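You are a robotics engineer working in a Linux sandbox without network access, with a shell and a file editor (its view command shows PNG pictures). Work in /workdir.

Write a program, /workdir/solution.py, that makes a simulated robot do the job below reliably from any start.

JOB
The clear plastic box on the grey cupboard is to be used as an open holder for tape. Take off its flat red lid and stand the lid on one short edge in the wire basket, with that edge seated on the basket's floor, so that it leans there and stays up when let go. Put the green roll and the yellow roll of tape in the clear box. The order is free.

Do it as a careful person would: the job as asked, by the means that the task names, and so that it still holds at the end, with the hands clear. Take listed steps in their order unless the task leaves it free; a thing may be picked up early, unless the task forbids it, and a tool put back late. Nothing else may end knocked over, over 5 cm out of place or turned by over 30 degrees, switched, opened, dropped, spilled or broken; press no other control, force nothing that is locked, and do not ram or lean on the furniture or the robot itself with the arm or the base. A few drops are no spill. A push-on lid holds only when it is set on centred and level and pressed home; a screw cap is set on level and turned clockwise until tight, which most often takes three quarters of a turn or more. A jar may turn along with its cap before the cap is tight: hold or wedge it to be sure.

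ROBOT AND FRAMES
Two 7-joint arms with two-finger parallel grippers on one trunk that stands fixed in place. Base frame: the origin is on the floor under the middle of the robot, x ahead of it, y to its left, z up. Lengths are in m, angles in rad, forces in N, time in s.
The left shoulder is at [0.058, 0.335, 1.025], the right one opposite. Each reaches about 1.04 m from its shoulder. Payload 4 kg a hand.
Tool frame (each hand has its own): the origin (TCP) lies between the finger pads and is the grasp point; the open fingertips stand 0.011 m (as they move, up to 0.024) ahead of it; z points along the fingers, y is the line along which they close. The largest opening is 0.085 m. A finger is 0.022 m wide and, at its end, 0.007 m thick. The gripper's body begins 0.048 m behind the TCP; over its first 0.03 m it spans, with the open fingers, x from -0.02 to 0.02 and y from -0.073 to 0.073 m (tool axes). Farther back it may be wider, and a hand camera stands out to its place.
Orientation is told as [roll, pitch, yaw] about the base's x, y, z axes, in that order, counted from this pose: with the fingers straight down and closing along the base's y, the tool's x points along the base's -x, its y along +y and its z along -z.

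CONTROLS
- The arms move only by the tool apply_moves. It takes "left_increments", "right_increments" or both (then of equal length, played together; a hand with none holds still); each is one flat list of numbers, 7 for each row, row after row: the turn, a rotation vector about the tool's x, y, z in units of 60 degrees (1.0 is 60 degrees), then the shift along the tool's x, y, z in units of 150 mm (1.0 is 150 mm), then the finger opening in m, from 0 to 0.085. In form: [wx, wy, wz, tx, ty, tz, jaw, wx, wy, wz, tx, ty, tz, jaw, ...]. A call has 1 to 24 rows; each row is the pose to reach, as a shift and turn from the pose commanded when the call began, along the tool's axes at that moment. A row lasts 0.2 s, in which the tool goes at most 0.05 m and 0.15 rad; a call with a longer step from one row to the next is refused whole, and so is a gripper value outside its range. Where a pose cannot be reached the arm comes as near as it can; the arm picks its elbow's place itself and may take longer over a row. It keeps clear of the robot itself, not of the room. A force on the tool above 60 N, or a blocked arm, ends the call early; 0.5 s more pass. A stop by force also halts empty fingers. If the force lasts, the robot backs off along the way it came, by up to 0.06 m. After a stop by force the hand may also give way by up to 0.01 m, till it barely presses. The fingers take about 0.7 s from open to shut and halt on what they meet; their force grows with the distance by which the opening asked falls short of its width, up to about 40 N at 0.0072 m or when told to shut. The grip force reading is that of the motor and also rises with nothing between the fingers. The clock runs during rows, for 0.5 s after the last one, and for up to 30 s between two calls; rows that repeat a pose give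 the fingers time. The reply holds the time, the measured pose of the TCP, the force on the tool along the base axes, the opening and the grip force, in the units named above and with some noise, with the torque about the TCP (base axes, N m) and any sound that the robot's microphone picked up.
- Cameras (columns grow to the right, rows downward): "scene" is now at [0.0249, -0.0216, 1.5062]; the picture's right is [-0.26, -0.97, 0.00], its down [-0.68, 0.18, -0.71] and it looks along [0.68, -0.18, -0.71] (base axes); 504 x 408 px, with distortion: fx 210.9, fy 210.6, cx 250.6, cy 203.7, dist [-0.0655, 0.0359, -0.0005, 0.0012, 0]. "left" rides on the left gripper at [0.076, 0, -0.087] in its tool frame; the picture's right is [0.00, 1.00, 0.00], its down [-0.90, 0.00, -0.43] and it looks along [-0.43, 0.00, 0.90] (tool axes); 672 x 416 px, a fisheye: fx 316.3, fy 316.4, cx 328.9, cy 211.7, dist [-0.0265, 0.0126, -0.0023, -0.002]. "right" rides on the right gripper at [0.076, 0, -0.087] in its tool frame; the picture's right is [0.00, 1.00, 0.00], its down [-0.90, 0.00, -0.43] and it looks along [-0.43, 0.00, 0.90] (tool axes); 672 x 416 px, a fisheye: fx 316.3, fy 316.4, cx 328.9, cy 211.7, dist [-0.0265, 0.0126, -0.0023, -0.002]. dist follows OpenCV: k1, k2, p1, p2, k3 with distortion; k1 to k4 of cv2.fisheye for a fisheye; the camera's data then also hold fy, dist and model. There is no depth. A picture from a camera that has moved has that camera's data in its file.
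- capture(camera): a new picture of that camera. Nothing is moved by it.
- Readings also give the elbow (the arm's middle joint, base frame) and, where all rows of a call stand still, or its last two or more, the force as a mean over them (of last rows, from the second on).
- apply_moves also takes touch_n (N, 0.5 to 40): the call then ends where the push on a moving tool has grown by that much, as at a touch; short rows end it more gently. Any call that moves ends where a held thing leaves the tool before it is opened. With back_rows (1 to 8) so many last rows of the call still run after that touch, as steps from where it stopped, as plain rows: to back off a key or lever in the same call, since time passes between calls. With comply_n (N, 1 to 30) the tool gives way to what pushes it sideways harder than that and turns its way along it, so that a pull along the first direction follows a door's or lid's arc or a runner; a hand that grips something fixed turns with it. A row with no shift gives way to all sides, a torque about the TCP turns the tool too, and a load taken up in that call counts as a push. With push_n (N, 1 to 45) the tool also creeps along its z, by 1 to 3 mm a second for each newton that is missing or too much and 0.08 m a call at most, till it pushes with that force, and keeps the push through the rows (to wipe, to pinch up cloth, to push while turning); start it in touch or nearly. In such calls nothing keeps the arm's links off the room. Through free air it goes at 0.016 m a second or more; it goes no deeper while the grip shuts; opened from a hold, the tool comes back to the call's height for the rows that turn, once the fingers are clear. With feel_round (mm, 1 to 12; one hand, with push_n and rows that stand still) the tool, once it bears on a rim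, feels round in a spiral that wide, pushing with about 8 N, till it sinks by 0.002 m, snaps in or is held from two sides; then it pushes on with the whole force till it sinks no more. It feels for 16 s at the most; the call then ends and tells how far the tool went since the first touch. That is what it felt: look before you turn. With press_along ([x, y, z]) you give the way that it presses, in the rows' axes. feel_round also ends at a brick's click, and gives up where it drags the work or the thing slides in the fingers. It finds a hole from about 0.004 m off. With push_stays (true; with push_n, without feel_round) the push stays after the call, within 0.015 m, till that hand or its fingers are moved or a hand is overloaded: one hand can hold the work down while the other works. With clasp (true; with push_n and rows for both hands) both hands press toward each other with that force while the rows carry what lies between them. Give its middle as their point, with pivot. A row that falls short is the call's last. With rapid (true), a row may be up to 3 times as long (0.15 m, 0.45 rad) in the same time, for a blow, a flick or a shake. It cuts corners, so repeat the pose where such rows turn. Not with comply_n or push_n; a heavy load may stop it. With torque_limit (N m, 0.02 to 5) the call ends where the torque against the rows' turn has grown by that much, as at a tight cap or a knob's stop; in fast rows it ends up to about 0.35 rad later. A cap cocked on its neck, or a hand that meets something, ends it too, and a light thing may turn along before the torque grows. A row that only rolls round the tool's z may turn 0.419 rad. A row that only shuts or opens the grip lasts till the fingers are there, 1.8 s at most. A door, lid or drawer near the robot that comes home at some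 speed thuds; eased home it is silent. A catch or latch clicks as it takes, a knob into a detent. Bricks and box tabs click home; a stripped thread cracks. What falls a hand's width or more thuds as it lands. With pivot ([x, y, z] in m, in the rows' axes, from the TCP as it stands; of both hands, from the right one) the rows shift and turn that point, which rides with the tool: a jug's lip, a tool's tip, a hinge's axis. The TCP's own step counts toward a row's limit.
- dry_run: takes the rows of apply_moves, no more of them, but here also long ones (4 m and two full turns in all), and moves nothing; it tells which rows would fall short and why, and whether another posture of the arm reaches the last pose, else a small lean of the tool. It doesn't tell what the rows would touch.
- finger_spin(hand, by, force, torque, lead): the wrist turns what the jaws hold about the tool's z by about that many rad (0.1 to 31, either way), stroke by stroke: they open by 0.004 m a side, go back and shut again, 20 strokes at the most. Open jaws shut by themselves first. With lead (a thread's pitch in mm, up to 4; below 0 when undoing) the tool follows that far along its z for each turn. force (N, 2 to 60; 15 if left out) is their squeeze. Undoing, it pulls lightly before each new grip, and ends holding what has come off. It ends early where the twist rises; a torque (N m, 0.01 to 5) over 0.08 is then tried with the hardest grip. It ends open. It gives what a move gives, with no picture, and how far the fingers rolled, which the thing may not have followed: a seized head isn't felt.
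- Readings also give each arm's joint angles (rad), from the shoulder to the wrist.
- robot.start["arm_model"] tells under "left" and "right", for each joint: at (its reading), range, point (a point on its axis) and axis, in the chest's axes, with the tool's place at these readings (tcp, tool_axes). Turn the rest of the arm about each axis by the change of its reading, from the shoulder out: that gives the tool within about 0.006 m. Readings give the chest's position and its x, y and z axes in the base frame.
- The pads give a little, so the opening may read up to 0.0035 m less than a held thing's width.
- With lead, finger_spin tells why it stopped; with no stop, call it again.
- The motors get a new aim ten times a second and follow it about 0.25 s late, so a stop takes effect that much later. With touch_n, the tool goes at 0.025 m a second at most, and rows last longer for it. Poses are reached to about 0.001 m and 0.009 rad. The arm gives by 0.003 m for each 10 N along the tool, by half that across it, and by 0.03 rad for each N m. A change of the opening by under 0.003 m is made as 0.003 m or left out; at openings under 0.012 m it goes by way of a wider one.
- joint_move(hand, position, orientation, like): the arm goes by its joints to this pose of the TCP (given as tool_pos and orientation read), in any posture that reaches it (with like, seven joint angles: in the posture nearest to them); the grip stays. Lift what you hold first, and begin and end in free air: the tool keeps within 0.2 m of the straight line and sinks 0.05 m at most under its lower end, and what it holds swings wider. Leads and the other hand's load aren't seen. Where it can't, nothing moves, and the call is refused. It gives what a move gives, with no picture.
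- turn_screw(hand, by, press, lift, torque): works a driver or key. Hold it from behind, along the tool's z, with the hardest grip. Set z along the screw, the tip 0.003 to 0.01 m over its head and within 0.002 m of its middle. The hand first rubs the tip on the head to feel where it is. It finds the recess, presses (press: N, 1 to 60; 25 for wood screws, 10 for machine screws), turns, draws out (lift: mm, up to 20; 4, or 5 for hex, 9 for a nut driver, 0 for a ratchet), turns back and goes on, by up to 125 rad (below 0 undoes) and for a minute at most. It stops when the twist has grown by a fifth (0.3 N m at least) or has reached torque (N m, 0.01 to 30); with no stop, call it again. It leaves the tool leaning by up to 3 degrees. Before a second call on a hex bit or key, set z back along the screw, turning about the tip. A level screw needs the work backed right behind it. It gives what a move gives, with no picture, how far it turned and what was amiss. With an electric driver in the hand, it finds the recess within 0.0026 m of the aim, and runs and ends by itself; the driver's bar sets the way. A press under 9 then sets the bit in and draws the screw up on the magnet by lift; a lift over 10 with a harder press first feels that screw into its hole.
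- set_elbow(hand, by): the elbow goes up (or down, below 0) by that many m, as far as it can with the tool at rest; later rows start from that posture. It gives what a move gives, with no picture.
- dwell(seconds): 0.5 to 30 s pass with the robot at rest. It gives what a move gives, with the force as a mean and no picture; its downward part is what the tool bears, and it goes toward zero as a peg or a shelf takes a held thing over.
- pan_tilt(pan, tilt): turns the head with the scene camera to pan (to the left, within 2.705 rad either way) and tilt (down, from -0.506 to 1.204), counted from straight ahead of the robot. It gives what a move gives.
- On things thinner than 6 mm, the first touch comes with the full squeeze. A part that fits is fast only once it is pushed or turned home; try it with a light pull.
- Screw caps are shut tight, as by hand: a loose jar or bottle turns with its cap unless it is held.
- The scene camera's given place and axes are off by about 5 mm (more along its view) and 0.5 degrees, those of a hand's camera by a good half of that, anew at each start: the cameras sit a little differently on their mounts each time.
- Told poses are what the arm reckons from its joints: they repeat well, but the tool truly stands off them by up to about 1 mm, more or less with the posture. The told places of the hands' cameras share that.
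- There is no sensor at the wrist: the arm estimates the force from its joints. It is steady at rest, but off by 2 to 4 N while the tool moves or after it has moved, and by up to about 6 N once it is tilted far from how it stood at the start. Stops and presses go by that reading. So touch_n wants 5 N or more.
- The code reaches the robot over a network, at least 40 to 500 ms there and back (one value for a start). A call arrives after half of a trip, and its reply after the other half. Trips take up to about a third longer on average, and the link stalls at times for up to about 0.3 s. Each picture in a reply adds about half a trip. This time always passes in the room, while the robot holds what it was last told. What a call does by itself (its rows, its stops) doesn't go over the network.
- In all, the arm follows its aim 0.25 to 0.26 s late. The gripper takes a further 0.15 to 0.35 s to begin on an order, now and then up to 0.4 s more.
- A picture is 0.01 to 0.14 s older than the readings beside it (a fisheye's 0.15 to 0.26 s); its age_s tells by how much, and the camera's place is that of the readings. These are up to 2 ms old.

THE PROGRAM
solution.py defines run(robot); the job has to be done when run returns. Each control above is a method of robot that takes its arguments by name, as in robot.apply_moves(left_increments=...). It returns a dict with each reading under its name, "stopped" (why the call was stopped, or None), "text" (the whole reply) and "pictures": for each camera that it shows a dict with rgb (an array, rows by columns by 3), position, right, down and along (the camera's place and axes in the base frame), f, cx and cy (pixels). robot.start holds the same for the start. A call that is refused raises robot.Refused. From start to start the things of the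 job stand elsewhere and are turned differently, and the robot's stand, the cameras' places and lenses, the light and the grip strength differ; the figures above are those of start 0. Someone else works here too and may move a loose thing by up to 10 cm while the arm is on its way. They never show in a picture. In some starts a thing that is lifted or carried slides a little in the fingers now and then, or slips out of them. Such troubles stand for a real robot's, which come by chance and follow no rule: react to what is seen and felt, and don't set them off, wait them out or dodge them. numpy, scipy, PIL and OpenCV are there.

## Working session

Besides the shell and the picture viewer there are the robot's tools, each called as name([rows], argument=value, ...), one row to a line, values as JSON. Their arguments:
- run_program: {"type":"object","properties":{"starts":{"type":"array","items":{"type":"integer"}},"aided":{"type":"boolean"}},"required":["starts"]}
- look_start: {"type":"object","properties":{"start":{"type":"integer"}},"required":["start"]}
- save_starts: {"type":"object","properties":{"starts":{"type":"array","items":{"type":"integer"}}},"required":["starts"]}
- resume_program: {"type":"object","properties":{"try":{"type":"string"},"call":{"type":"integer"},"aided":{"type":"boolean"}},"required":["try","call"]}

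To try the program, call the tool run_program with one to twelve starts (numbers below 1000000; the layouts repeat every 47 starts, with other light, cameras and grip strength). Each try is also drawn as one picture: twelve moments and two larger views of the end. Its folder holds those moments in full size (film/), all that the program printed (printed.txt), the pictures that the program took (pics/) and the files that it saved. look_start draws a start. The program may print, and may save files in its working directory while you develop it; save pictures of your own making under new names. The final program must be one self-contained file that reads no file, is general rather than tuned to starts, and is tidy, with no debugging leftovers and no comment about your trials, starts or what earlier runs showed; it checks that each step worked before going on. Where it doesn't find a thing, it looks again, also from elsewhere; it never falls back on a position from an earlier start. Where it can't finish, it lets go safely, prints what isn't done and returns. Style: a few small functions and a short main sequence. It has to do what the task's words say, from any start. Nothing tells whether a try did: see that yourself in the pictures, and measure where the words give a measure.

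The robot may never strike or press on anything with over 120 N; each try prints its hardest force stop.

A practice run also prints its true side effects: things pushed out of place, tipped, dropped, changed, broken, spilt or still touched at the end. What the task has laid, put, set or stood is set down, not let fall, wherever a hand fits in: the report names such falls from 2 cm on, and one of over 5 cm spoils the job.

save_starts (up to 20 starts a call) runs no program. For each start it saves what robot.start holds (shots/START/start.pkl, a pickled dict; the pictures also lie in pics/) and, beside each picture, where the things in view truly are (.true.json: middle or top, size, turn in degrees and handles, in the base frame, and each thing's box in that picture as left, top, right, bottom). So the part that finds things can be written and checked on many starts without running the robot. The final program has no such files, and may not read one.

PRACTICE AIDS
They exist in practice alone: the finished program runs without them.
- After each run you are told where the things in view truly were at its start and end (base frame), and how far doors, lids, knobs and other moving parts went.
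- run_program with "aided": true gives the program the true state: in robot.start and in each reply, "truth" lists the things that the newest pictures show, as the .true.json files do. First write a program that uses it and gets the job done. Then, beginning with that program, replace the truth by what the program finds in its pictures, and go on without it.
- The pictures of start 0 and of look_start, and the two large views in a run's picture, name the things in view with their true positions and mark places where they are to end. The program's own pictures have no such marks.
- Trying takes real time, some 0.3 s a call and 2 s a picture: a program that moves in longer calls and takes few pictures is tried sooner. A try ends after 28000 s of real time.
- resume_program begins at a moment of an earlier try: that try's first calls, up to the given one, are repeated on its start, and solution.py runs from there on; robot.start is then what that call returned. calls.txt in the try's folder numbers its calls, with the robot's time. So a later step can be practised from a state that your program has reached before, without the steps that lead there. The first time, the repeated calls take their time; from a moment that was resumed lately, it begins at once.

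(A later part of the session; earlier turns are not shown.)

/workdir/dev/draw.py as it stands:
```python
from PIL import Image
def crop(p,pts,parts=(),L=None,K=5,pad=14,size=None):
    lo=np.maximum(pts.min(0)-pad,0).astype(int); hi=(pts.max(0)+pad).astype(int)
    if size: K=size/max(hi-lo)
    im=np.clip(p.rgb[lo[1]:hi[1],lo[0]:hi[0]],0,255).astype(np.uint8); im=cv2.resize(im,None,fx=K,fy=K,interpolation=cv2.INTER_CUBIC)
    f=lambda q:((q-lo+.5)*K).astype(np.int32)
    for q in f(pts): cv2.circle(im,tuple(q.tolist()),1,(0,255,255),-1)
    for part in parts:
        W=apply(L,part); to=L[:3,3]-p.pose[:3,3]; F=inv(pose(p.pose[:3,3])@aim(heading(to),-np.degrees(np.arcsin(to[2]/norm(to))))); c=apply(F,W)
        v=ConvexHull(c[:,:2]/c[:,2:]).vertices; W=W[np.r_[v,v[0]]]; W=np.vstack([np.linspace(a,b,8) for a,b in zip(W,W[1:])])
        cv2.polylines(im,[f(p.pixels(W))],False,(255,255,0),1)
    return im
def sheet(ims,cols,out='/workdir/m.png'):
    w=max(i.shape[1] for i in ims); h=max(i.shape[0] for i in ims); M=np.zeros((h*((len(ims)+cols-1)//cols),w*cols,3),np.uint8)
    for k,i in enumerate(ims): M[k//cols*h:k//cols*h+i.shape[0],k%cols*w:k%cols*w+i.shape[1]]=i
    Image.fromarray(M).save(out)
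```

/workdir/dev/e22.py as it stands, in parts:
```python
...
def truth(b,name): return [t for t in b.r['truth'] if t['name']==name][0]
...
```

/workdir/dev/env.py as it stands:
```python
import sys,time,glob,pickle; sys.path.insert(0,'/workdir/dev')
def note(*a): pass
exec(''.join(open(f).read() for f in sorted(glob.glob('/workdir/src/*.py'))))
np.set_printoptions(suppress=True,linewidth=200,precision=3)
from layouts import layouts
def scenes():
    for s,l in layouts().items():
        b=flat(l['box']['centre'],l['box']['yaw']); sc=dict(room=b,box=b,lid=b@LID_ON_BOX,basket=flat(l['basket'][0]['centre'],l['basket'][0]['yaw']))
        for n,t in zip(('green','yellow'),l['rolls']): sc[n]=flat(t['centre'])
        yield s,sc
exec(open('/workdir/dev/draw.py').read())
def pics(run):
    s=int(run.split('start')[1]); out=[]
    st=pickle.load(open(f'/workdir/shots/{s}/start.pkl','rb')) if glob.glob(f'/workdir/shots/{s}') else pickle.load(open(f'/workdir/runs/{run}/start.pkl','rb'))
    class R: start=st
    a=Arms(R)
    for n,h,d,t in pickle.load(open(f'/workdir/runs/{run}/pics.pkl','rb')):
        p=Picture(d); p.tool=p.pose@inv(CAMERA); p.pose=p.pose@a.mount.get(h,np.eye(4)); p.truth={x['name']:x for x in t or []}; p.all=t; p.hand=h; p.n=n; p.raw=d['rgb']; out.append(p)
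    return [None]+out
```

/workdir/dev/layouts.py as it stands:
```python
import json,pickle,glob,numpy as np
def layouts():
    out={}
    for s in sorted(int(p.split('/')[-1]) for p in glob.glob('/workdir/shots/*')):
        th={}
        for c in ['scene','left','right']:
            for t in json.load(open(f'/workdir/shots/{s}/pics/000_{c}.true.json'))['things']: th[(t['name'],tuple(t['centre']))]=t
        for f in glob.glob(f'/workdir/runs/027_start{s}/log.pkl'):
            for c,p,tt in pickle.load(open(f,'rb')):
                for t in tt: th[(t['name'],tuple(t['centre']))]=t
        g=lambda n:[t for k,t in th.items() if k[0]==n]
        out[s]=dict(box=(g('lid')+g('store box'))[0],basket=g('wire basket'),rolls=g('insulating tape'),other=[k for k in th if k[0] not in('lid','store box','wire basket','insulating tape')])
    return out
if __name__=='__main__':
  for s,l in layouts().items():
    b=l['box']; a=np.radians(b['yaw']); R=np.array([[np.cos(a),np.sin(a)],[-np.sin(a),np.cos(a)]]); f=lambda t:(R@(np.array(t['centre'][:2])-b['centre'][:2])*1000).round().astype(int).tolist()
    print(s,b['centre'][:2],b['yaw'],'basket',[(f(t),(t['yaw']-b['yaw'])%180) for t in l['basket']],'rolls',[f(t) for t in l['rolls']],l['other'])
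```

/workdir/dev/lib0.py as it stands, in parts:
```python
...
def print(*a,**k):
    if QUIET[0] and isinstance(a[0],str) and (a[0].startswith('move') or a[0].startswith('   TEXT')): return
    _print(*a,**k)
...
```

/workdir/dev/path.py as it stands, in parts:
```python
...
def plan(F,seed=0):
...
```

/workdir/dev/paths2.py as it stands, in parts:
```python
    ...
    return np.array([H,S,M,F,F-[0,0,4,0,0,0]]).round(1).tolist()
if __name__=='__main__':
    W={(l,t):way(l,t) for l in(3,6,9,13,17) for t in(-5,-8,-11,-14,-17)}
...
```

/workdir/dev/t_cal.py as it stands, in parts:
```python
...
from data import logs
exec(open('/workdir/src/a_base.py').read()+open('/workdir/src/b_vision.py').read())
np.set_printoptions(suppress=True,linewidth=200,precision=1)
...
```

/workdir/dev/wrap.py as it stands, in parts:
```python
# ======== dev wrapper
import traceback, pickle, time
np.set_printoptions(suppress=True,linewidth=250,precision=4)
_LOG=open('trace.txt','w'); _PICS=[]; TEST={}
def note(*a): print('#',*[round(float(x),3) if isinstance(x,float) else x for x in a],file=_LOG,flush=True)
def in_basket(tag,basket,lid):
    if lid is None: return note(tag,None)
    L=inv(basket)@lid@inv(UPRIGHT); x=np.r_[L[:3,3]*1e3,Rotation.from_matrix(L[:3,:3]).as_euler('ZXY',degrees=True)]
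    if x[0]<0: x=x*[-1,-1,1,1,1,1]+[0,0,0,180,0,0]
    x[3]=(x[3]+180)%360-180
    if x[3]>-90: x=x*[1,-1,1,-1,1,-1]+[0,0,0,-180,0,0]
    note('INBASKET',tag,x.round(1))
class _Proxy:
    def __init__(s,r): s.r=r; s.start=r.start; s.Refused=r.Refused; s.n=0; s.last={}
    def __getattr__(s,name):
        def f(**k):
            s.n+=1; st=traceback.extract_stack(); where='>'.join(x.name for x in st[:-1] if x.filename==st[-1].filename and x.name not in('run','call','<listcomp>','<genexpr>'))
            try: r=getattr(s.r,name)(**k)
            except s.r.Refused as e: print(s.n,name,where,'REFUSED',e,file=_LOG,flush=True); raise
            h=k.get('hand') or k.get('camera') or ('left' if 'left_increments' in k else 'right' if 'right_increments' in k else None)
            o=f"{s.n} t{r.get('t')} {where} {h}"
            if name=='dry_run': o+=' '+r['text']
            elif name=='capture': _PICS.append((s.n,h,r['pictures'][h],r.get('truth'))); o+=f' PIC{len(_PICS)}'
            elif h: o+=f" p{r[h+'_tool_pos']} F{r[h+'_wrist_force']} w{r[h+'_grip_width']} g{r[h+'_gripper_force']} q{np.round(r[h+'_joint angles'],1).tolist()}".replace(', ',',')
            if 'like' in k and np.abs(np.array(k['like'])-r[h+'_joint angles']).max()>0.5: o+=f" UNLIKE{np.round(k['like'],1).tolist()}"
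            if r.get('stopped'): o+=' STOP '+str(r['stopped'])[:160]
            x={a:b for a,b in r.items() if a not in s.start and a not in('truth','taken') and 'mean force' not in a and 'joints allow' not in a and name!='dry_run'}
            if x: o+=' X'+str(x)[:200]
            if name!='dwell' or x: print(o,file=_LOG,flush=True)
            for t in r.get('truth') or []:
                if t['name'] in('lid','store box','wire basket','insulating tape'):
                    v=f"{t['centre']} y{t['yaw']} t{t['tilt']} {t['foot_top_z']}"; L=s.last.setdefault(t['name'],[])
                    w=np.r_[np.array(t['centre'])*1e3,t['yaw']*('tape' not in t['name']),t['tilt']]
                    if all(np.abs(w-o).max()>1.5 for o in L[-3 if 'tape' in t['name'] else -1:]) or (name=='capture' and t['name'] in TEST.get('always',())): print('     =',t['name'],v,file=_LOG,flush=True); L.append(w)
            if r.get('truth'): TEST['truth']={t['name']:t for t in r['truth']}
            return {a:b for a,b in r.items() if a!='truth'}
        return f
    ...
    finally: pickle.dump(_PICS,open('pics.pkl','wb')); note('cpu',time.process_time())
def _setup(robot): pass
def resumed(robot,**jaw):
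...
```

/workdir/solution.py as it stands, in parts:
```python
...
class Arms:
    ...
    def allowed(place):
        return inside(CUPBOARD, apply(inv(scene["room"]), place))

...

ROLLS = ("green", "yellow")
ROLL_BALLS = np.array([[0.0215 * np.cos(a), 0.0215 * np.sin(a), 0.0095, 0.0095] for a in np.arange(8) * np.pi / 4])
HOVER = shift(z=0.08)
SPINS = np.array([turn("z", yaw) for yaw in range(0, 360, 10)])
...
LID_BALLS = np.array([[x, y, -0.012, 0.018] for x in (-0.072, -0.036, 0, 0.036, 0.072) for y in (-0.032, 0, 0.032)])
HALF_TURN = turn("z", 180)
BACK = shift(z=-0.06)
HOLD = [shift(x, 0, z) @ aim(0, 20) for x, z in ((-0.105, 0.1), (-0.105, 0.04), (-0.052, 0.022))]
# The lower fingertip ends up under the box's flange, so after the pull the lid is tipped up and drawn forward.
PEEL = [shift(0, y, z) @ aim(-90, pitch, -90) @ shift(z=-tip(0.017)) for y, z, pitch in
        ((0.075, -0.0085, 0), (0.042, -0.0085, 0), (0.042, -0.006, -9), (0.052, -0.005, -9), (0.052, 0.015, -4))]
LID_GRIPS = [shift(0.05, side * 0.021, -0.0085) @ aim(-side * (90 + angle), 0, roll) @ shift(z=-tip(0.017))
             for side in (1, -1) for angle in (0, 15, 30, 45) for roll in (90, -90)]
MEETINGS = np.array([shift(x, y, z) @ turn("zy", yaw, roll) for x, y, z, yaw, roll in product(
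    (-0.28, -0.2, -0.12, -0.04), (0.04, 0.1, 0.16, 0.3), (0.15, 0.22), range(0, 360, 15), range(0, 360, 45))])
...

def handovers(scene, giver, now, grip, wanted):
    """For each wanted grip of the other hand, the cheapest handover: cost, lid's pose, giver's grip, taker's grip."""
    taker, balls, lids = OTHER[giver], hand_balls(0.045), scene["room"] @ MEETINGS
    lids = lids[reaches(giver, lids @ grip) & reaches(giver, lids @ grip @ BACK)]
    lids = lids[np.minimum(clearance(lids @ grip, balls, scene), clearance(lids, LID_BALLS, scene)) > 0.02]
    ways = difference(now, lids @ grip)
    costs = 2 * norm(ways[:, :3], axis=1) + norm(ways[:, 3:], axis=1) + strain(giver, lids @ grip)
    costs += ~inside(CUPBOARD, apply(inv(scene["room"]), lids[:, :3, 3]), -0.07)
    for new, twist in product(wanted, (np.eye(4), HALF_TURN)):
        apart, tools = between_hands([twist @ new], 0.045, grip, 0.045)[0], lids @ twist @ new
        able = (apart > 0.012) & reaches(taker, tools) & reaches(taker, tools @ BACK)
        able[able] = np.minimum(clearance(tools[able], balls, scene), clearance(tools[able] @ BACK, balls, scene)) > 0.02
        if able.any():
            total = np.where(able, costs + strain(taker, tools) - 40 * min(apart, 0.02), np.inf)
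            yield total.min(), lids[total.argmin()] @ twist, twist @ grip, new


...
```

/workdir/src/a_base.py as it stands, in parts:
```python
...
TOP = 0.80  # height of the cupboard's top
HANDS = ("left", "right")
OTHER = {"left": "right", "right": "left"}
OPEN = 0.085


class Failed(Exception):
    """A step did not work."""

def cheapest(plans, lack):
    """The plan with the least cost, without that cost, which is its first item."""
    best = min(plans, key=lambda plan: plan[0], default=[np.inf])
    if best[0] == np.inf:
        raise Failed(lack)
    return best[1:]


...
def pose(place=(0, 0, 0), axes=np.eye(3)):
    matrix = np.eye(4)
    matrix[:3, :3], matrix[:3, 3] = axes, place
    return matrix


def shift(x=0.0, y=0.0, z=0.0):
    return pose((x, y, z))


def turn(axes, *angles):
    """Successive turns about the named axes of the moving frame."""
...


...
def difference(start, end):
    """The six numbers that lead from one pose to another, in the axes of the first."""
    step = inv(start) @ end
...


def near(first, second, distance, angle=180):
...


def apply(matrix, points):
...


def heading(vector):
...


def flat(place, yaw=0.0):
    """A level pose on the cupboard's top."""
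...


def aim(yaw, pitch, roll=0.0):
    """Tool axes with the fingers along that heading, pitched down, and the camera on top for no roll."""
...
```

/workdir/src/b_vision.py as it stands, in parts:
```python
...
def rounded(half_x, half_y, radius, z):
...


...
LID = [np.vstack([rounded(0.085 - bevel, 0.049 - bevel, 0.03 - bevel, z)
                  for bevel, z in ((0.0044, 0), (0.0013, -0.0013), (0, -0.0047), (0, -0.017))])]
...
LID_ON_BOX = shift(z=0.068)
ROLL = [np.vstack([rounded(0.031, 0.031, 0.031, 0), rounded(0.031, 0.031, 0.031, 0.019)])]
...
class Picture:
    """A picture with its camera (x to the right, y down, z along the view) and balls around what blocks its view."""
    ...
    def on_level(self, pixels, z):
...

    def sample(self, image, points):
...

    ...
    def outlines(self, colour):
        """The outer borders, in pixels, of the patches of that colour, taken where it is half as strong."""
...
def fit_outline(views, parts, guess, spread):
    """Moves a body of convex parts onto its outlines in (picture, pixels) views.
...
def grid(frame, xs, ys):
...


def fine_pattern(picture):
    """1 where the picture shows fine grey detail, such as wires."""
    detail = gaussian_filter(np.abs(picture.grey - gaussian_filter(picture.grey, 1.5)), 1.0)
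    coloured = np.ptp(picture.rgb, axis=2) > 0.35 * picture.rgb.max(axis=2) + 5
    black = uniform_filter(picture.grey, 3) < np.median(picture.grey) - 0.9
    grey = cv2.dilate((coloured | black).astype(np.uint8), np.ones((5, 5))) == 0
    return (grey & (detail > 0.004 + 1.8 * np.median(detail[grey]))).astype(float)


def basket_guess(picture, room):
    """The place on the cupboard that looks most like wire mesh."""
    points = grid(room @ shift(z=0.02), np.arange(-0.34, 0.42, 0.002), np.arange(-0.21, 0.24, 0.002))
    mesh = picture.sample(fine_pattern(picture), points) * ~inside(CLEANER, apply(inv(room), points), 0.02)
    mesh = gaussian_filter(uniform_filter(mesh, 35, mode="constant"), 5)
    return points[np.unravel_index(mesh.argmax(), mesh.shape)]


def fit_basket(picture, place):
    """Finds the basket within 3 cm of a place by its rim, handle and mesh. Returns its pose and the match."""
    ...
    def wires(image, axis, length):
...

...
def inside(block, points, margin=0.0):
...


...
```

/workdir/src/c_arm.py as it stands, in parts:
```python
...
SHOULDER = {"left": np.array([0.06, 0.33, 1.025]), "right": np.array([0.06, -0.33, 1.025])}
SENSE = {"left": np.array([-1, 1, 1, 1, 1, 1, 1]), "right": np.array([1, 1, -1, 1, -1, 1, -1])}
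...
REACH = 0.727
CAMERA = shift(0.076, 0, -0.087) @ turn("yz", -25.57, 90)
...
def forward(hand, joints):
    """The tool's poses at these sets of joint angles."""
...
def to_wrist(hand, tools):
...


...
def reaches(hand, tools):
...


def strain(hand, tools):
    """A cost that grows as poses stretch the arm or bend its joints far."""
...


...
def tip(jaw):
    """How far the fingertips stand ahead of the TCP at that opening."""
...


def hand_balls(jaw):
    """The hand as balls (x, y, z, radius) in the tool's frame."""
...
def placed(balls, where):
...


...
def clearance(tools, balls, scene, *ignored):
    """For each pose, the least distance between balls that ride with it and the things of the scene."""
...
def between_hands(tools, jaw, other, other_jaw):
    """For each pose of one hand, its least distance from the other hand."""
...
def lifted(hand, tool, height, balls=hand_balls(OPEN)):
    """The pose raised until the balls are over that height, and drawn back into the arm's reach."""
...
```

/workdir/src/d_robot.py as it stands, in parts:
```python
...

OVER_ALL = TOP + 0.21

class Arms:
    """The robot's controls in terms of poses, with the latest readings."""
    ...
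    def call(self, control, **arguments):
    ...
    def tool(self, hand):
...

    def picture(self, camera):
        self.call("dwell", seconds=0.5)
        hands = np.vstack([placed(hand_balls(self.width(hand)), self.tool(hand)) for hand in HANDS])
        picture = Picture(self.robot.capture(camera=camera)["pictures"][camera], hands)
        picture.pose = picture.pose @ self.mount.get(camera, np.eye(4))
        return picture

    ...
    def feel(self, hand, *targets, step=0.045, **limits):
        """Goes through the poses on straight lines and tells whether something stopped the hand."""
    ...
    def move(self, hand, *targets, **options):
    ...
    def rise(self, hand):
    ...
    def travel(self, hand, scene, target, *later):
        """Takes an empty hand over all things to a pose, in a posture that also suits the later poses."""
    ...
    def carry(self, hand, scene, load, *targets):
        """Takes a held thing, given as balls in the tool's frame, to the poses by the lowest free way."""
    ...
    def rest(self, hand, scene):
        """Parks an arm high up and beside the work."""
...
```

```bash
cd /workdir && ls runs | tail -4 && cat dev/t3.py && python - <<'E'
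exec(open('/workdir/dev/env.py').read())
for s,sc in scenes():
    r=inv(sc['room']); f=lambda n:(apply(r,sc[n][:3,3])[:2]*1000).round().astype(int)
    print(s,sc['box'][:2,3],round(heading(sc['box'][:,0])),'bk',f('basket'),round(heading((r@sc['basket'])[:,0]))%180,'rolls',f('green'),f('yellow'),'shL',(apply(r,SHOULDER['left'])[:2]*100).round(),'shR',(apply(r,SHOULDER['right'])[:2]*100).round())
E
```

```text
034_start7
035_start2
036_start2
037_start7
exec(open('/workdir/dev/env.py').read())
CH=[(h,g,0.5*(h=='right')) for h in HANDS for g in LID_GRIPS]
def ok(sc):
    try: return plan_standing(sc,CH)[0][0]
    except Failed: return '.'
for s,sc in scenes():
    if s in(5,8,26):
        for h in HANDS:
            R=[]
            for gi,g in enumerate(LID_GRIPS):
                for wi,w in enumerate(WAYS_IN):
                    T=sc['basket']@w@g; T=np.array([*T,T[-1]@BACK]); c=clearance(T,hand_balls(.06),sc,'lid'); sp=REACH-norm(to_wrist(h,T),axis=1); j=np.abs(inverse(h,T)[:,5]).max()
                    R.append((min(c.min()-.008,sp.min()),gi,wi,c,sp,j))
            print(s,h,max(R,key=lambda r:r[0]))
    if s in(0,2,3,5,8,15,16,17,18,26,27,32,4):
        print(s,''.join(ok({**sc,'basket':flat(sc['basket'][:3,3],heading(sc['room'][:,0])+y)}) for y in range(0,180,6)))
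0 [ 0.849 -0.03 ] 45 bk [184 -47] 79 rolls [-62 187] [-272  -71] shL [-30.  81.] shR [-77.  35.]
1 [0.623 0.523] 90 bk [ 142 -134] 94 rolls [ 68 185] [-145   40] shL [-19.  56.] shR [-85.  56.]
2 [ 0.777 -0.028] 41 bk [167 -88] 53 rolls [-88 138] [-252   75] shL [-31.  74.] shR [-74.  24.]
3 [ 0.826 -0.099] 40 bk [ 109 -144] 177 rolls [ 28 136] [-319  105] shL [-31.  82.] shR [-74.  32.]
4 [0.835 0.049] 48 bk [150  34] 0 rolls [ 13 118] [-111  184] shL [-31.  76.] shR [-80.  32.]
5 [ 0.818 -0.073] 41 bk [  79 -140] 116 rolls [ 25 154] [-298    2] shL [-31.  80.] shR [-74.  30.]
6 [0.741 0.055] 50 bk [  43 -115] 177 rolls [-128  -38] [-223  103] shL [-23.  70.] shR [-73.  27.]
7 [ 0.8   -0.098] 39 bk [145 -15] 90 rolls [-72 159] [-199  172] shL [-31.  80.] shR [-72.  29.]
8 [0.838 0.06 ] 50 bk [  51 -134] 135 rolls [ 22 139] [-153  -96] shL [-29.  77.] shR [-80.  35.]
9 [0.756 0.041] 50 bk [150  32] 0 rolls [  48 -106] [-264  187] shL [-23.  72.] shR [-73.  29.]
10 [0.845 0.071] 51 bk [150  33] 0 rolls [-171   33] [-151  152] shL [-29.  77.] shR [-81.  36.]
11 [ 0.806 -0.094] 42 bk [151  33] 0 rolls [124 188] [-162   11] shL [-27.  81.] shR [-71.  32.]
12 [0.8   0.043] 47 bk [155 -28] 82 rolls [-101  134] [-315   27] shL [-29.  74.] shR [-78.  29.]
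13 [ 0.78  -0.094] 43 bk [141  11] 93 rolls [-128  104] [-247   81] shL [-24.  80.] shR [-69.  32.]
14 [0.798 0.   ] 47 bk [150  32] 0 rolls [-159   98] [-310  -20] shL [-26.  76.] shR [-74.  31.]
15 [0.798 0.026] 46 bk [284 173] 23 rolls [-208   53] [  3 132] shL [-29.  74.] shR [-77.  28.]
16 [0.66  0.537] 86 bk [ 132 -140] 141 rolls [-98 123] [-307   82] shL [-25.  58.] shR [-91.  54.]
17 [ 0.752 -0.121] 39 bk [ 158 -168] 172 rolls [175  15] [-141   69] shL [-25.  79.] shR [-67.  27.]
18 [0.813 0.024] 50 bk [  16 -139] 164 rolls [-177  183] [-159  -90] shL [-25.  77.] shR [-76.  35.]
19 [ 0.838 -0.029] 42 bk [150  34] 0 rolls [-164    5] [-217  144] shL [-34.  79.] shR [-78.  30.]
20 [ 0.825 -0.137] 38 bk [ 27 149] 98 rolls [-77 149] [-168  162] shL [-32.  84.] shR [-72.  32.]
21 [ 0.801 -0.045] 43 bk [ 119 -159] 28 rolls [133  32] [-142  185] shL [-29.  78.] shR [-74.  30.]
22 [0.802 0.086] 49 bk [150  32] 0 rolls [132 -69] [-269  158] shL [-30.  72.] shR [-80.  29.]
23 [ 0.768 -0.086] 40 bk [  49 -148] 64 rolls [  6 191] [-264  168] shL [-27.  77.] shR [-70.  27.]
24 [ 0.757 -0.022] 47 bk [162 -10] 80 rolls [ 29 116] [-214   65] shL [-22.  75.] shR [-70.  30.]
25 [ 0.815 -0.124] 39 bk [186   0] 86 rolls [ 38 155] [-249   39] shL [-30.  83.] shR [-72.  32.]
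26 [ 0.796 -0.047] 45 bk [ 156 -134] 154 rolls [-45 115] [-281   74] shL [-25.  79.] shR [-72.  32.]
27 [0.789 0.114] 51 bk [ 29 137] 68 rolls [205 190] [-208  -36] shL [-29.  70.] shR [-80.  29.]
28 [ 0.798 -0.003] 45 bk [168 -52] 65 rolls [-199  159] [-236   44] shL [-29.  76.] shR [-75.  29.]
29 [ 0.796 -0.129] 40 bk [  45 -133] 67 rolls [-35 103] [-142  -56] shL [-27.  82.] shR [-69.  32.]
30 [ 0.831 -0.104] 40 bk [151  32] 0 rolls [-98 165] [-230  101] shL [-31.  83.] shR [-74.  32.]
31 [ 0.837 -0.013] 44 bk [  14 -128] 26 rolls [-98 116] [-278   29] shL [-32.  79.] shR [-78.  31.]
32 [0.831 0.002] 44 bk [ 154 -104] 93 rolls [129  48] [-256  132] shL [-33.  77.] shR [-79.  30.]
33 [0.757 0.033] 49 bk [  34 -137] 29 rolls [-92 145] [-312  -13] shL [-23.  72.] shR [-73.  29.]
```

```bash
cd /workdir && cat > /tmp/v.py <<'E'
exec(open('/workdir/dev/env.py').read())
P=pics('031_start2')
ims=[P[i].raw for i in (16,18,19,20)]
Image.fromarray(np.vstack([np.hstack(ims[i:i+2]) for i in (0,2)]).astype(np.uint8)).save('m.png')
E
python /tmp/v.py
```

```text
(no output)
```

View /workdir/m.png

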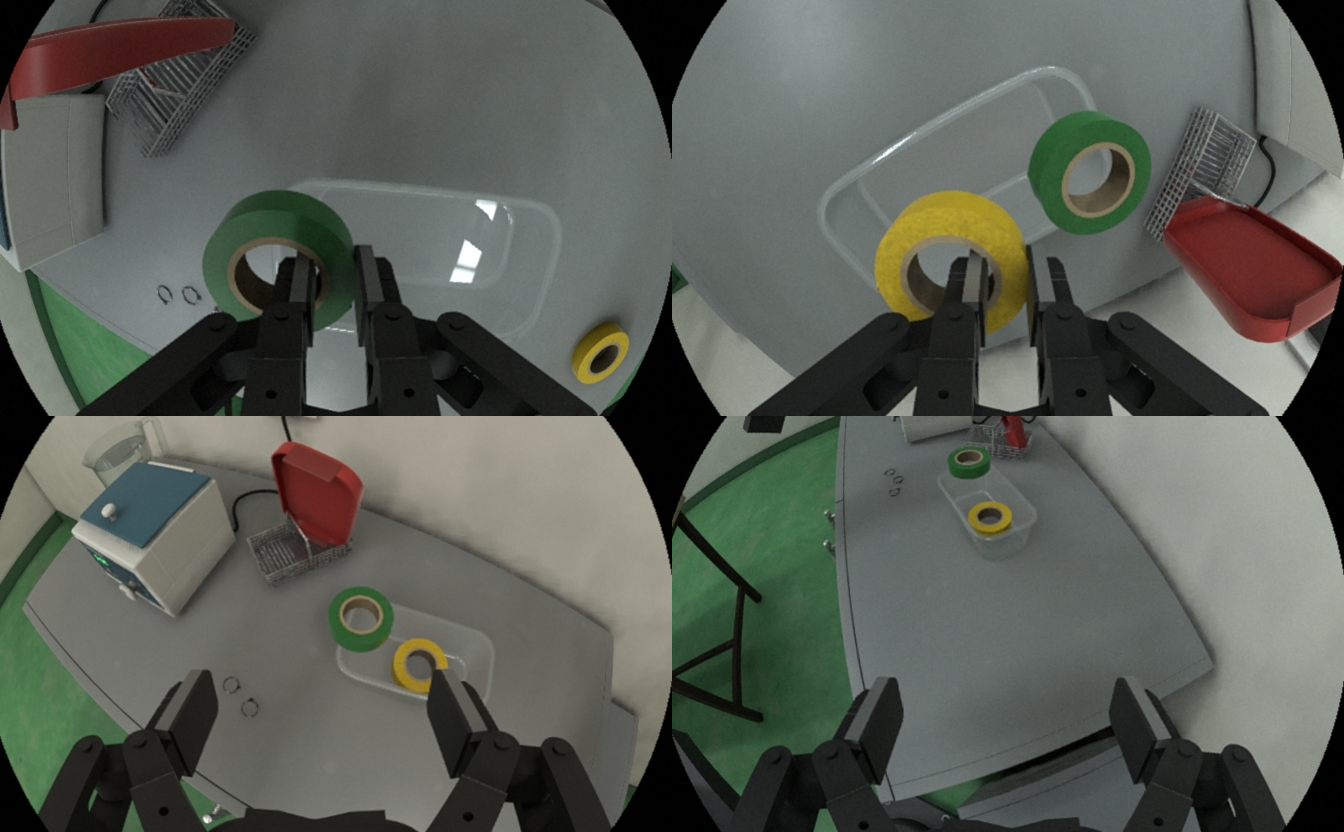

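```bash
cd /workdir && cat > /tmp/v.py <<'E'
exec(open('/workdir/dev/env.py').read())
def plain(picture):
    coloured = np.ptp(picture.rgb, axis=2) > 0.35 * picture.rgb.max(axis=2) + 5
    black = uniform_filter(picture.grey, 3) < np.median(picture.grey) - 0.9
    return cv2.dilate((coloured | black).astype(np.uint8), np.ones((5, 5))) == 0
def fit_rim(pictures, guess):
    steps=np.arange(-220,221)/1000; points=grid(guess@shift(z=0.06),steps,steps); edges=0
    for p in pictures:
        slope=np.array(np.gradient(gaussian_filter(p.sample(p.grey,points),1)))
        slope*=p.sample(plain(p)*1.0,points)/np.hypot(norm(slope,axis=0),0.006)
        edges=edges-np.gradient(slope[0],axis=0)-np.gradient(slope[1],axis=1)
    def match(yaw):
        rim=apply(turn('z',yaw),rounded(0.081,0.045,0.027,0))[:,:2]
        shape=cv2.fillConvexPoly(np.zeros((201,201)),np.round(16*(1000*rim+100)).astype(int),1,shift=4)
        score=cv2.filter2D(edges,-1,shape)[100:-100,100:-100]/(460*len(pictures))
        r,c=np.unravel_index(score.argmax(),score.shape); return score.max(),yaw,steps[100+c],steps[100+r]
    rough=max(map(match,np.arange(-90,90,3)))[1]
    s,yaw,x,y=max(map(match,rough+np.arange(-2,2.1,.5))); return guess@shift(x,y)@turn('z',yaw),s
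for run,ids in(('031_start2',[[7],[13],[15],[16],[17],[18],[19],[20],[19,20]]),('031_start7',[[6],[7],[13]]),('031_start30',[[9],[10]])):
    P=pics(run)
    for I in ids:
        t=P[I[0]].truth.get('store box')
        if not t: continue
        B=flat(t['centre'],t['yaw']); t0=time.time(); b,s=fit_rim([P[i] for i in I],B@shift(.03,-.02)@turn('z',7)); print(run,I,(difference(B,b)[[0,1,5]]*[1e3,1e3,57.3]).round(1),round(s,2),round(time.time()-t0,1))
E
python /tmp/v.py
```

```text
031_start2 [7] [1.3 0.7 1. ] 0.63 0.5
031_start2 [13] [1.3 0.7 0.5] 0.52 0.5
031_start2 [15] [2.  2.8 1. ] 0.53 0.5
031_start2 [16] [ 3.4 -0.1 -0. ] 0.47 0.5
031_start2 [17] [ 68.2 -35.5 -26.5] 0.36 0.5
031_start2 [18] [ 0.3  0.5 -0.5] 0.52 0.5
031_start2 [19] [ 1.1  1.6 -0.5] 0.68 0.5
031_start2 [20] [-1.1  3.4 -0.5] 0.83 0.5
031_start2 [19, 20] [ 0.   2.5 -0.5] 0.73 0.5
031_start7 [6] [ -71.  -108.    67.5] 0.41 0.5
031_start7 [7] [ 2.4 -0.2  0.5] 0.83 0.5
031_start7 [13] [ 2.4 -0.2  0.5] 0.59 0.5
031_start30 [9] [ 149.8 -126.2   84. ] 0.57 0.5
031_start30 [10] [-7.5 72.1 72.5] 0.24 0.5
```

```bash
cd /workdir && cp -r src /tmp/src_old && python - <<'E'
p='/workdir/src/a_base.py'; s=open(p).read()
s=s.replace('''    best = min(plans, key=lambda plan: plan[0], default=[np.inf])
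    if best[0] == np.inf:
        raise Failed(lack)
    return best[1:]''','''    best = min(plans, key=lambda plan: plan[0], default=None)
    require(best is not None, lack)
    return best[1:]''')
s=s.replace('''def cheapest(''','''def require(condition, trouble):
    if not condition:
        raise Failed(trouble)


def cheapest(''')
s=s.replace('''OPEN = 0.085
''','''ROLLS = ("green", "yellow")
OPEN = 0.085
''')
s=s.rstrip()+'''


HALF_TURN = turn("z", 180)
FLIP = turn("x", 180)
BACK = shift(z=-0.06)


'''
open(p,'w').write(s)

p='/workdir/src/b_vision.py'; s=open(p).read()
a=s.index('def fine_pattern'); b=s.index('def basket_guess')
s=s[:a]+'''def greyish(picture):
    """Where the picture is neither coloured nor black."""
    coloured = np.ptp(picture.rgb, axis=2) > 0.35 * picture.rgb.max(axis=2) + 5
    black = uniform_filter(picture.grey, 3) < np.median(picture.grey) - 0.9
    return cv2.dilate((coloured | black).astype(np.uint8), np.ones((5, 5))) == 0


def fit_rim(pictures, guess):
    """Finds the open box within 12 cm of a guess by its faintly brighter rim. Returns its pose and the match."""
    steps, edges = np.arange(-220, 221) / 1000, 0
    points = grid(guess @ shift(z=0.06), steps, steps)
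    for picture in pictures:
        slope = np.array(np.gradient(gaussian_filter(picture.sample(picture.grey, points), 1)))
        slope *= picture.sample(1.0 * greyish(picture), points) / np.hypot(norm(slope, axis=0), 0.006)
        edges -= (np.gradient(slope[0], axis=0) + np.gradient(slope[1], axis=1)) / len(pictures)

    def match(yaw):
        rim = apply(turn("z", yaw), rounded(81, 45, 27, 0))[:, :2] + 100
        shape = cv2.fillConvexPoly(np.zeros((201, 201)), np.round(16 * rim).astype(int), 1 / 460, shift=4)
        score = cv2.filter2D(edges, -1, shape)[100:-100, 100:-100]
        row, column = np.unravel_index(score.argmax(), score.shape)
        return score.max(), yaw, steps[100 + column], steps[100 + row]

    score, yaw, x, y = max(map(match, np.arange(-40, 41)))
    return guess @ shift(x, y) @ turn("z", yaw), score


def fine_pattern(picture):
    """1 where the picture shows fine grey detail, such as wires."""
    detail, grey = gaussian_filter(np.abs(picture.grey - gaussian_filter(picture.grey, 1.5)), 1.0), greyish(picture)
    return 1.0 * (grey & (detail > 0.004 + 1.8 * np.median(detail[grey])))


'''+s[b:]
open(p,'w').write(s)

p='/workdir/src/d_robot.py'; s=open(p).read()
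s=s.replace('OVER_ALL = TOP + 0.21','OVER_ALL = TOP + 0.23')
s=s.rstrip()+'''

    def let_go(self, hand):
        """Lowers what a hand holds until it rests, opens the fingers and draws them clear."""
        if self.jaw[hand] == 0 and self.width(hand) > 0.002:
            self.feel(hand, shift(z=TOP - self.tool(hand)[2, 3]) @ self.tool(hand), step=0.005, touch_n=7)
        if self.jaw[hand] < OPEN:
            self.grip(hand, min(max(self.width(hand), 0.015) + 0.015, OPEN))
        if self.tool(hand)[2, 3] < OVER_ALL - 0.05:
            self.feel(hand, self.tool(hand) @ BACK, step=0.005, touch_n=15)
        self.feel(hand, lifted(hand, self.tool(hand), OVER_ALL), step=0.02)
        self.grip(hand, OPEN)


'''
open(p,'w').write(s)
E
cat > src/e_look.py <<'E'
# ---------------------------------------------------------------- finding things

# How far a thing's place (m) and turn (rad) may be off a guess.
LEVEL = np.array([0.02, 0.02, 1e-5, 1e-5, 1e-5, 0.2])
IN_HAND = np.array([0.01, 0.01, 0.001, 0.02, 0.02, 0.2])
LOOSE = np.array([0.01, 0.01, 0.01, 0.2, 0.2, 0.2])
ANYHOW = np.array([0.03, 0.03, 0.03, 0.6, 0.6, 0.6])
CUPBOARD = ((-0.345, -0.205, -0.01), (0.63, 0.24, 0.2))
# The places on the cupboard that the left and the right hand look at, first and when something is not found.
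SIGHTS = (((0.08, 0, 0), (-0.18, 0.04, 0)), ((0.2, 0.08, 0), (-0.06, -0.08, 0)), ((0, -0.1, 0), (-0.27, 0.1, 0)))


def look_at(arms, scene, hand, target, distance, liking=None):
    """Brings a hand's camera to the free viewpoint that is liked best; by default a steep one."""
    bearing = heading(target - SHOULDER[hand])
    angles = np.array(list(product(range(-100, 101, 10), range(25, 76, 10))))
    tools = np.array([pose(target) @ aim(bearing + yaw, pitch, 90) @ shift(z=-distance) @ inv(CAMERA)
                      for yaw, pitch in angles])
    rating = liking(tools @ CAMERA) if liking else -np.abs(angles - [0, 65]) @ [0.004, 0.02]
    free = reaches(hand, tools) & (clearance(tools, hand_balls(OPEN), scene) > 0.04)
    free &= between_hands(tools, OPEN, arms.tool(OTHER[hand]), OPEN) > 0.04
    arms.travel(hand, scene, *cheapest(zip(-rating[free], tools[free]), "there is no free viewpoint"))


def best_fit(fits, least):
    """Of (pose, match) pairs, the pose that matches best, or None if none matches well enough."""
    found, match = max(fits, key=lambda fit: fit[1], default=(None, 0))
    note("fit", traceback.extract_stack()[-2].name, float(match), found is not None and (found[:3, 3], round(heading(found[:, 0]), 1), found[2, :3].round(2)))  #D
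    return found if match > least else None


def spot_level(pictures, colour, parts, rest, allowed):
    """The pose of a thing of that colour that lies level at an allowed place, or None."""
    corners, fits = apply(rest, np.vstack(parts)), []
    for picture in pictures:
        for outline in picture.outlines(colour):
            ground = picture.on_level(outline, TOP + corners[:, 2].mean())
            middle, sides, yaw = cv2.minAreaRect(ground[:, :2].astype(np.float32))
            if 0.7 < max(sides) / np.ptp(corners[:, 0]) < 1.8 and allowed(np.r_[middle, TOP]):
                guess = flat(middle, yaw + 90 * (sides[1] > sides[0])) @ rest
                fits.append(fit_outline([(picture, outline)], parts, guess, LEVEL))
    return best_fit(fits, 0.6)


def spot(pictures, room, colour, parts, turns):
    """The pose of a thing of that colour on the cupboard, however it lies, from two views; or None."""
    fits, middle = [], np.vstack(parts).mean(axis=0)
    for views in product(*([(picture, outline) for outline in picture.outlines(colour)] for picture in pictures)):
        eyes = np.array([picture.pose[:3, 3] for picture in pictures])
        rays = np.array([picture.rays(outline.mean(axis=0)) for picture, outline in views])
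        ends = eyes + rays * np.linalg.lstsq(rays.T * [1, -1], eyes[1] - eyes[0], rcond=None)[0][:, None]
        if norm(ends[0] - ends[1]) < 0.03 and inside(CUPBOARD, apply(inv(room), ends.mean(axis=0)), 0.02):
            fits += [fit_outline(views, parts, pose(ends.mean(axis=0)) @ guess @ shift(*-middle), ANYHOW)
                     for guess in turns]
    return best_fit(fits, 0.6)


def follow(pictures, colour, parts, guess, spread):
    """The pose of a thing of that colour near a guess, or None."""
    views, size = [], np.ptp(np.vstack(parts))
    for picture in pictures:
        to = guess[:3, 3] - picture.pose[:3, 3]
        views += [(picture, outline) for outline in picture.outlines(colour)
                  if np.median(norm(np.cross(picture.rays(outline), to), axis=1)) < 0.8 * size]
    return best_fit([fit_outline(views, parts, guess, spread)], 0.6)


def box_under(lid):
    """The pose of the box that a lid sits on, with its y toward the robot."""
    return flat(lid[:3, 3], heading(lid[:, 0]) + 180 * (lid[:2, 1] @ lid[:2, 3] > 0))


def find_room(arms):
    """The cupboard's frame, which the closed box marks: from the first pictures or else from a sweep of the head."""
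    pictures = map(Picture, arms.robot.start["pictures"].values())
    for pan in (0, 0.8, -0.8, None):
        lid = spot_level(pictures, "red", LID, LID_ON_BOX, lambda place: norm(place[:2]) < 1.2)
        if lid is not None:
            return box_under(lid)
        require(pan is not None, "the box with the red lid is nowhere to be seen")
        for hand in HANDS:
            arms.rest(hand, {"room": turn("z", np.degrees(pan)) @ shift(0.8)})
        arms.call("pan_tilt", pan=pan, tilt=0.75)
        pictures = [arms.picture("scene")]


def is_closed(scene):
    return abs(scene["lid"][2, 3] - TOP - LID_ON_BOX[2, 3]) < 0.005 and scene["lid"][2, 2] > 0.995


def is_standing(scene):
    foot = min(apply(inv(scene["basket"]) @ scene["lid"], [[0.085, 0, 0], [-0.085, 0, 0]]), key=lambda end: end[2])
    return abs(scene["lid"][2, 0]) > 0.85 and inside(((-0.057, -0.034, 0), (0.057, 0.034, 0.028)), foot)


def is_stored(scene, colour):
    return inside(((-0.07, -0.035, 0), (0.07, 0.035, 0.045)), apply(inv(scene["box"]) @ scene[colour], [0, 0, 0.0095]))


def spot_all(pictures, scene):
    """The poses of the job's things in two pictures; None for those that are not found."""
    room = scene["room"]
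    turns = [turn("zyx", *angles) for angles in product((0, 60, 120), (0, 70), (0, 180))]
    lid = follow(pictures, "red", LID, scene.get("lid", room @ LID_ON_BOX), LOOSE)
    found = {"lid": spot(pictures, room, "red", LID, turns) if lid is None else lid}
    if found["lid"] is not None and is_closed(found):
        found["box"] = box_under(found["lid"])
    else:
        found["box"] = best_fit([fit_rim(pictures, scene.get("box", room))], 0.45)
    if found["lid"] is not None and "basket" in scene and is_standing({**scene, **found}):
        found["basket"] = scene["basket"]
    else:
        found["basket"] = best_fit([fit_basket(pictures[0], basket_guess(pictures[0], room))], 1.2)
    for colour in ROLLS:
        roll = spot(pictures, room, colour, ROLL, [np.eye(4), turn("x", 70), turn("y", 70)])
        found[colour] = roll if roll is None or roll[2, 2] > 0 else roll @ shift(z=0.019) @ FLIP
    return found


def survey(arms, scene):
    """Looks over the cupboard with both hands, from other places too if need be, and brings the scene up to date."""
    missing = {"lid", "box", "basket", *ROLLS}
    for sights in SIGHTS:
        for hand, sight in zip(HANDS[::-1], sights[::-1]):
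            look_at(arms, scene, hand, apply(scene["room"], sight), 0.38)
        for name, found in spot_all([arms.picture(hand) for hand in HANDS], scene).items():
            if found is not None and name in missing:
                scene[name] = flat(found[:3, 3]) if name in ROLLS and found[2, 3] < TOP + 0.004 else found
                missing.remove(name)
        note_scene(scene, missing)  #D
        if not missing:
            return
    raise Failed("not found: " + ", ".join(sorted(missing)))


E
cat > src/f_rolls.py <<'E'
# ---------------------------------------------------------------- the rolls

ROLL_BALLS = np.array([[0.0215 * np.cos(a), 0.0215 * np.sin(a), 0.0095, 0.0095] for a in np.arange(8) * np.pi / 4])
HOVER = shift(z=0.08)
SPINS = np.array([turn("z", yaw) for yaw in range(0, 360, 10)])


def roll_grips():
    """Grips on a roll, by its wall or across it: the tool's pose, the opening before, the width and a cost."""
    for tilt in range(0, 65, 8):
        lean = np.radians(tilt)
        height = 0.003 + 0.011 * np.sin(lean)
        ahead = (0.011 / np.cos(lean) - 0.011 * np.cos(lean) + (0.019 - height) * np.tan(lean)) / 2
        kinds = [(ahead, side * 0.0213, 0.038, 0.019) for side in (1, -1) if tilt < 35] + [(0.004, 0, OPEN, 0.062)]
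        for x, y, opening, width in kinds:
            yield shift(x, y, height) @ aim(0, 90 - tilt) @ shift(z=-tip(width)), opening, width, 2 * lean ** 2


def room_for(hand, tools, jaw, scene, *ignored):
    """The clearance of poses that are approached from above; -1 for those out of reach."""
    room = np.full(len(tools), -1.0)
    bearing = heading(tools[:, :3, 3].mean(axis=0) - SHOULDER[hand])
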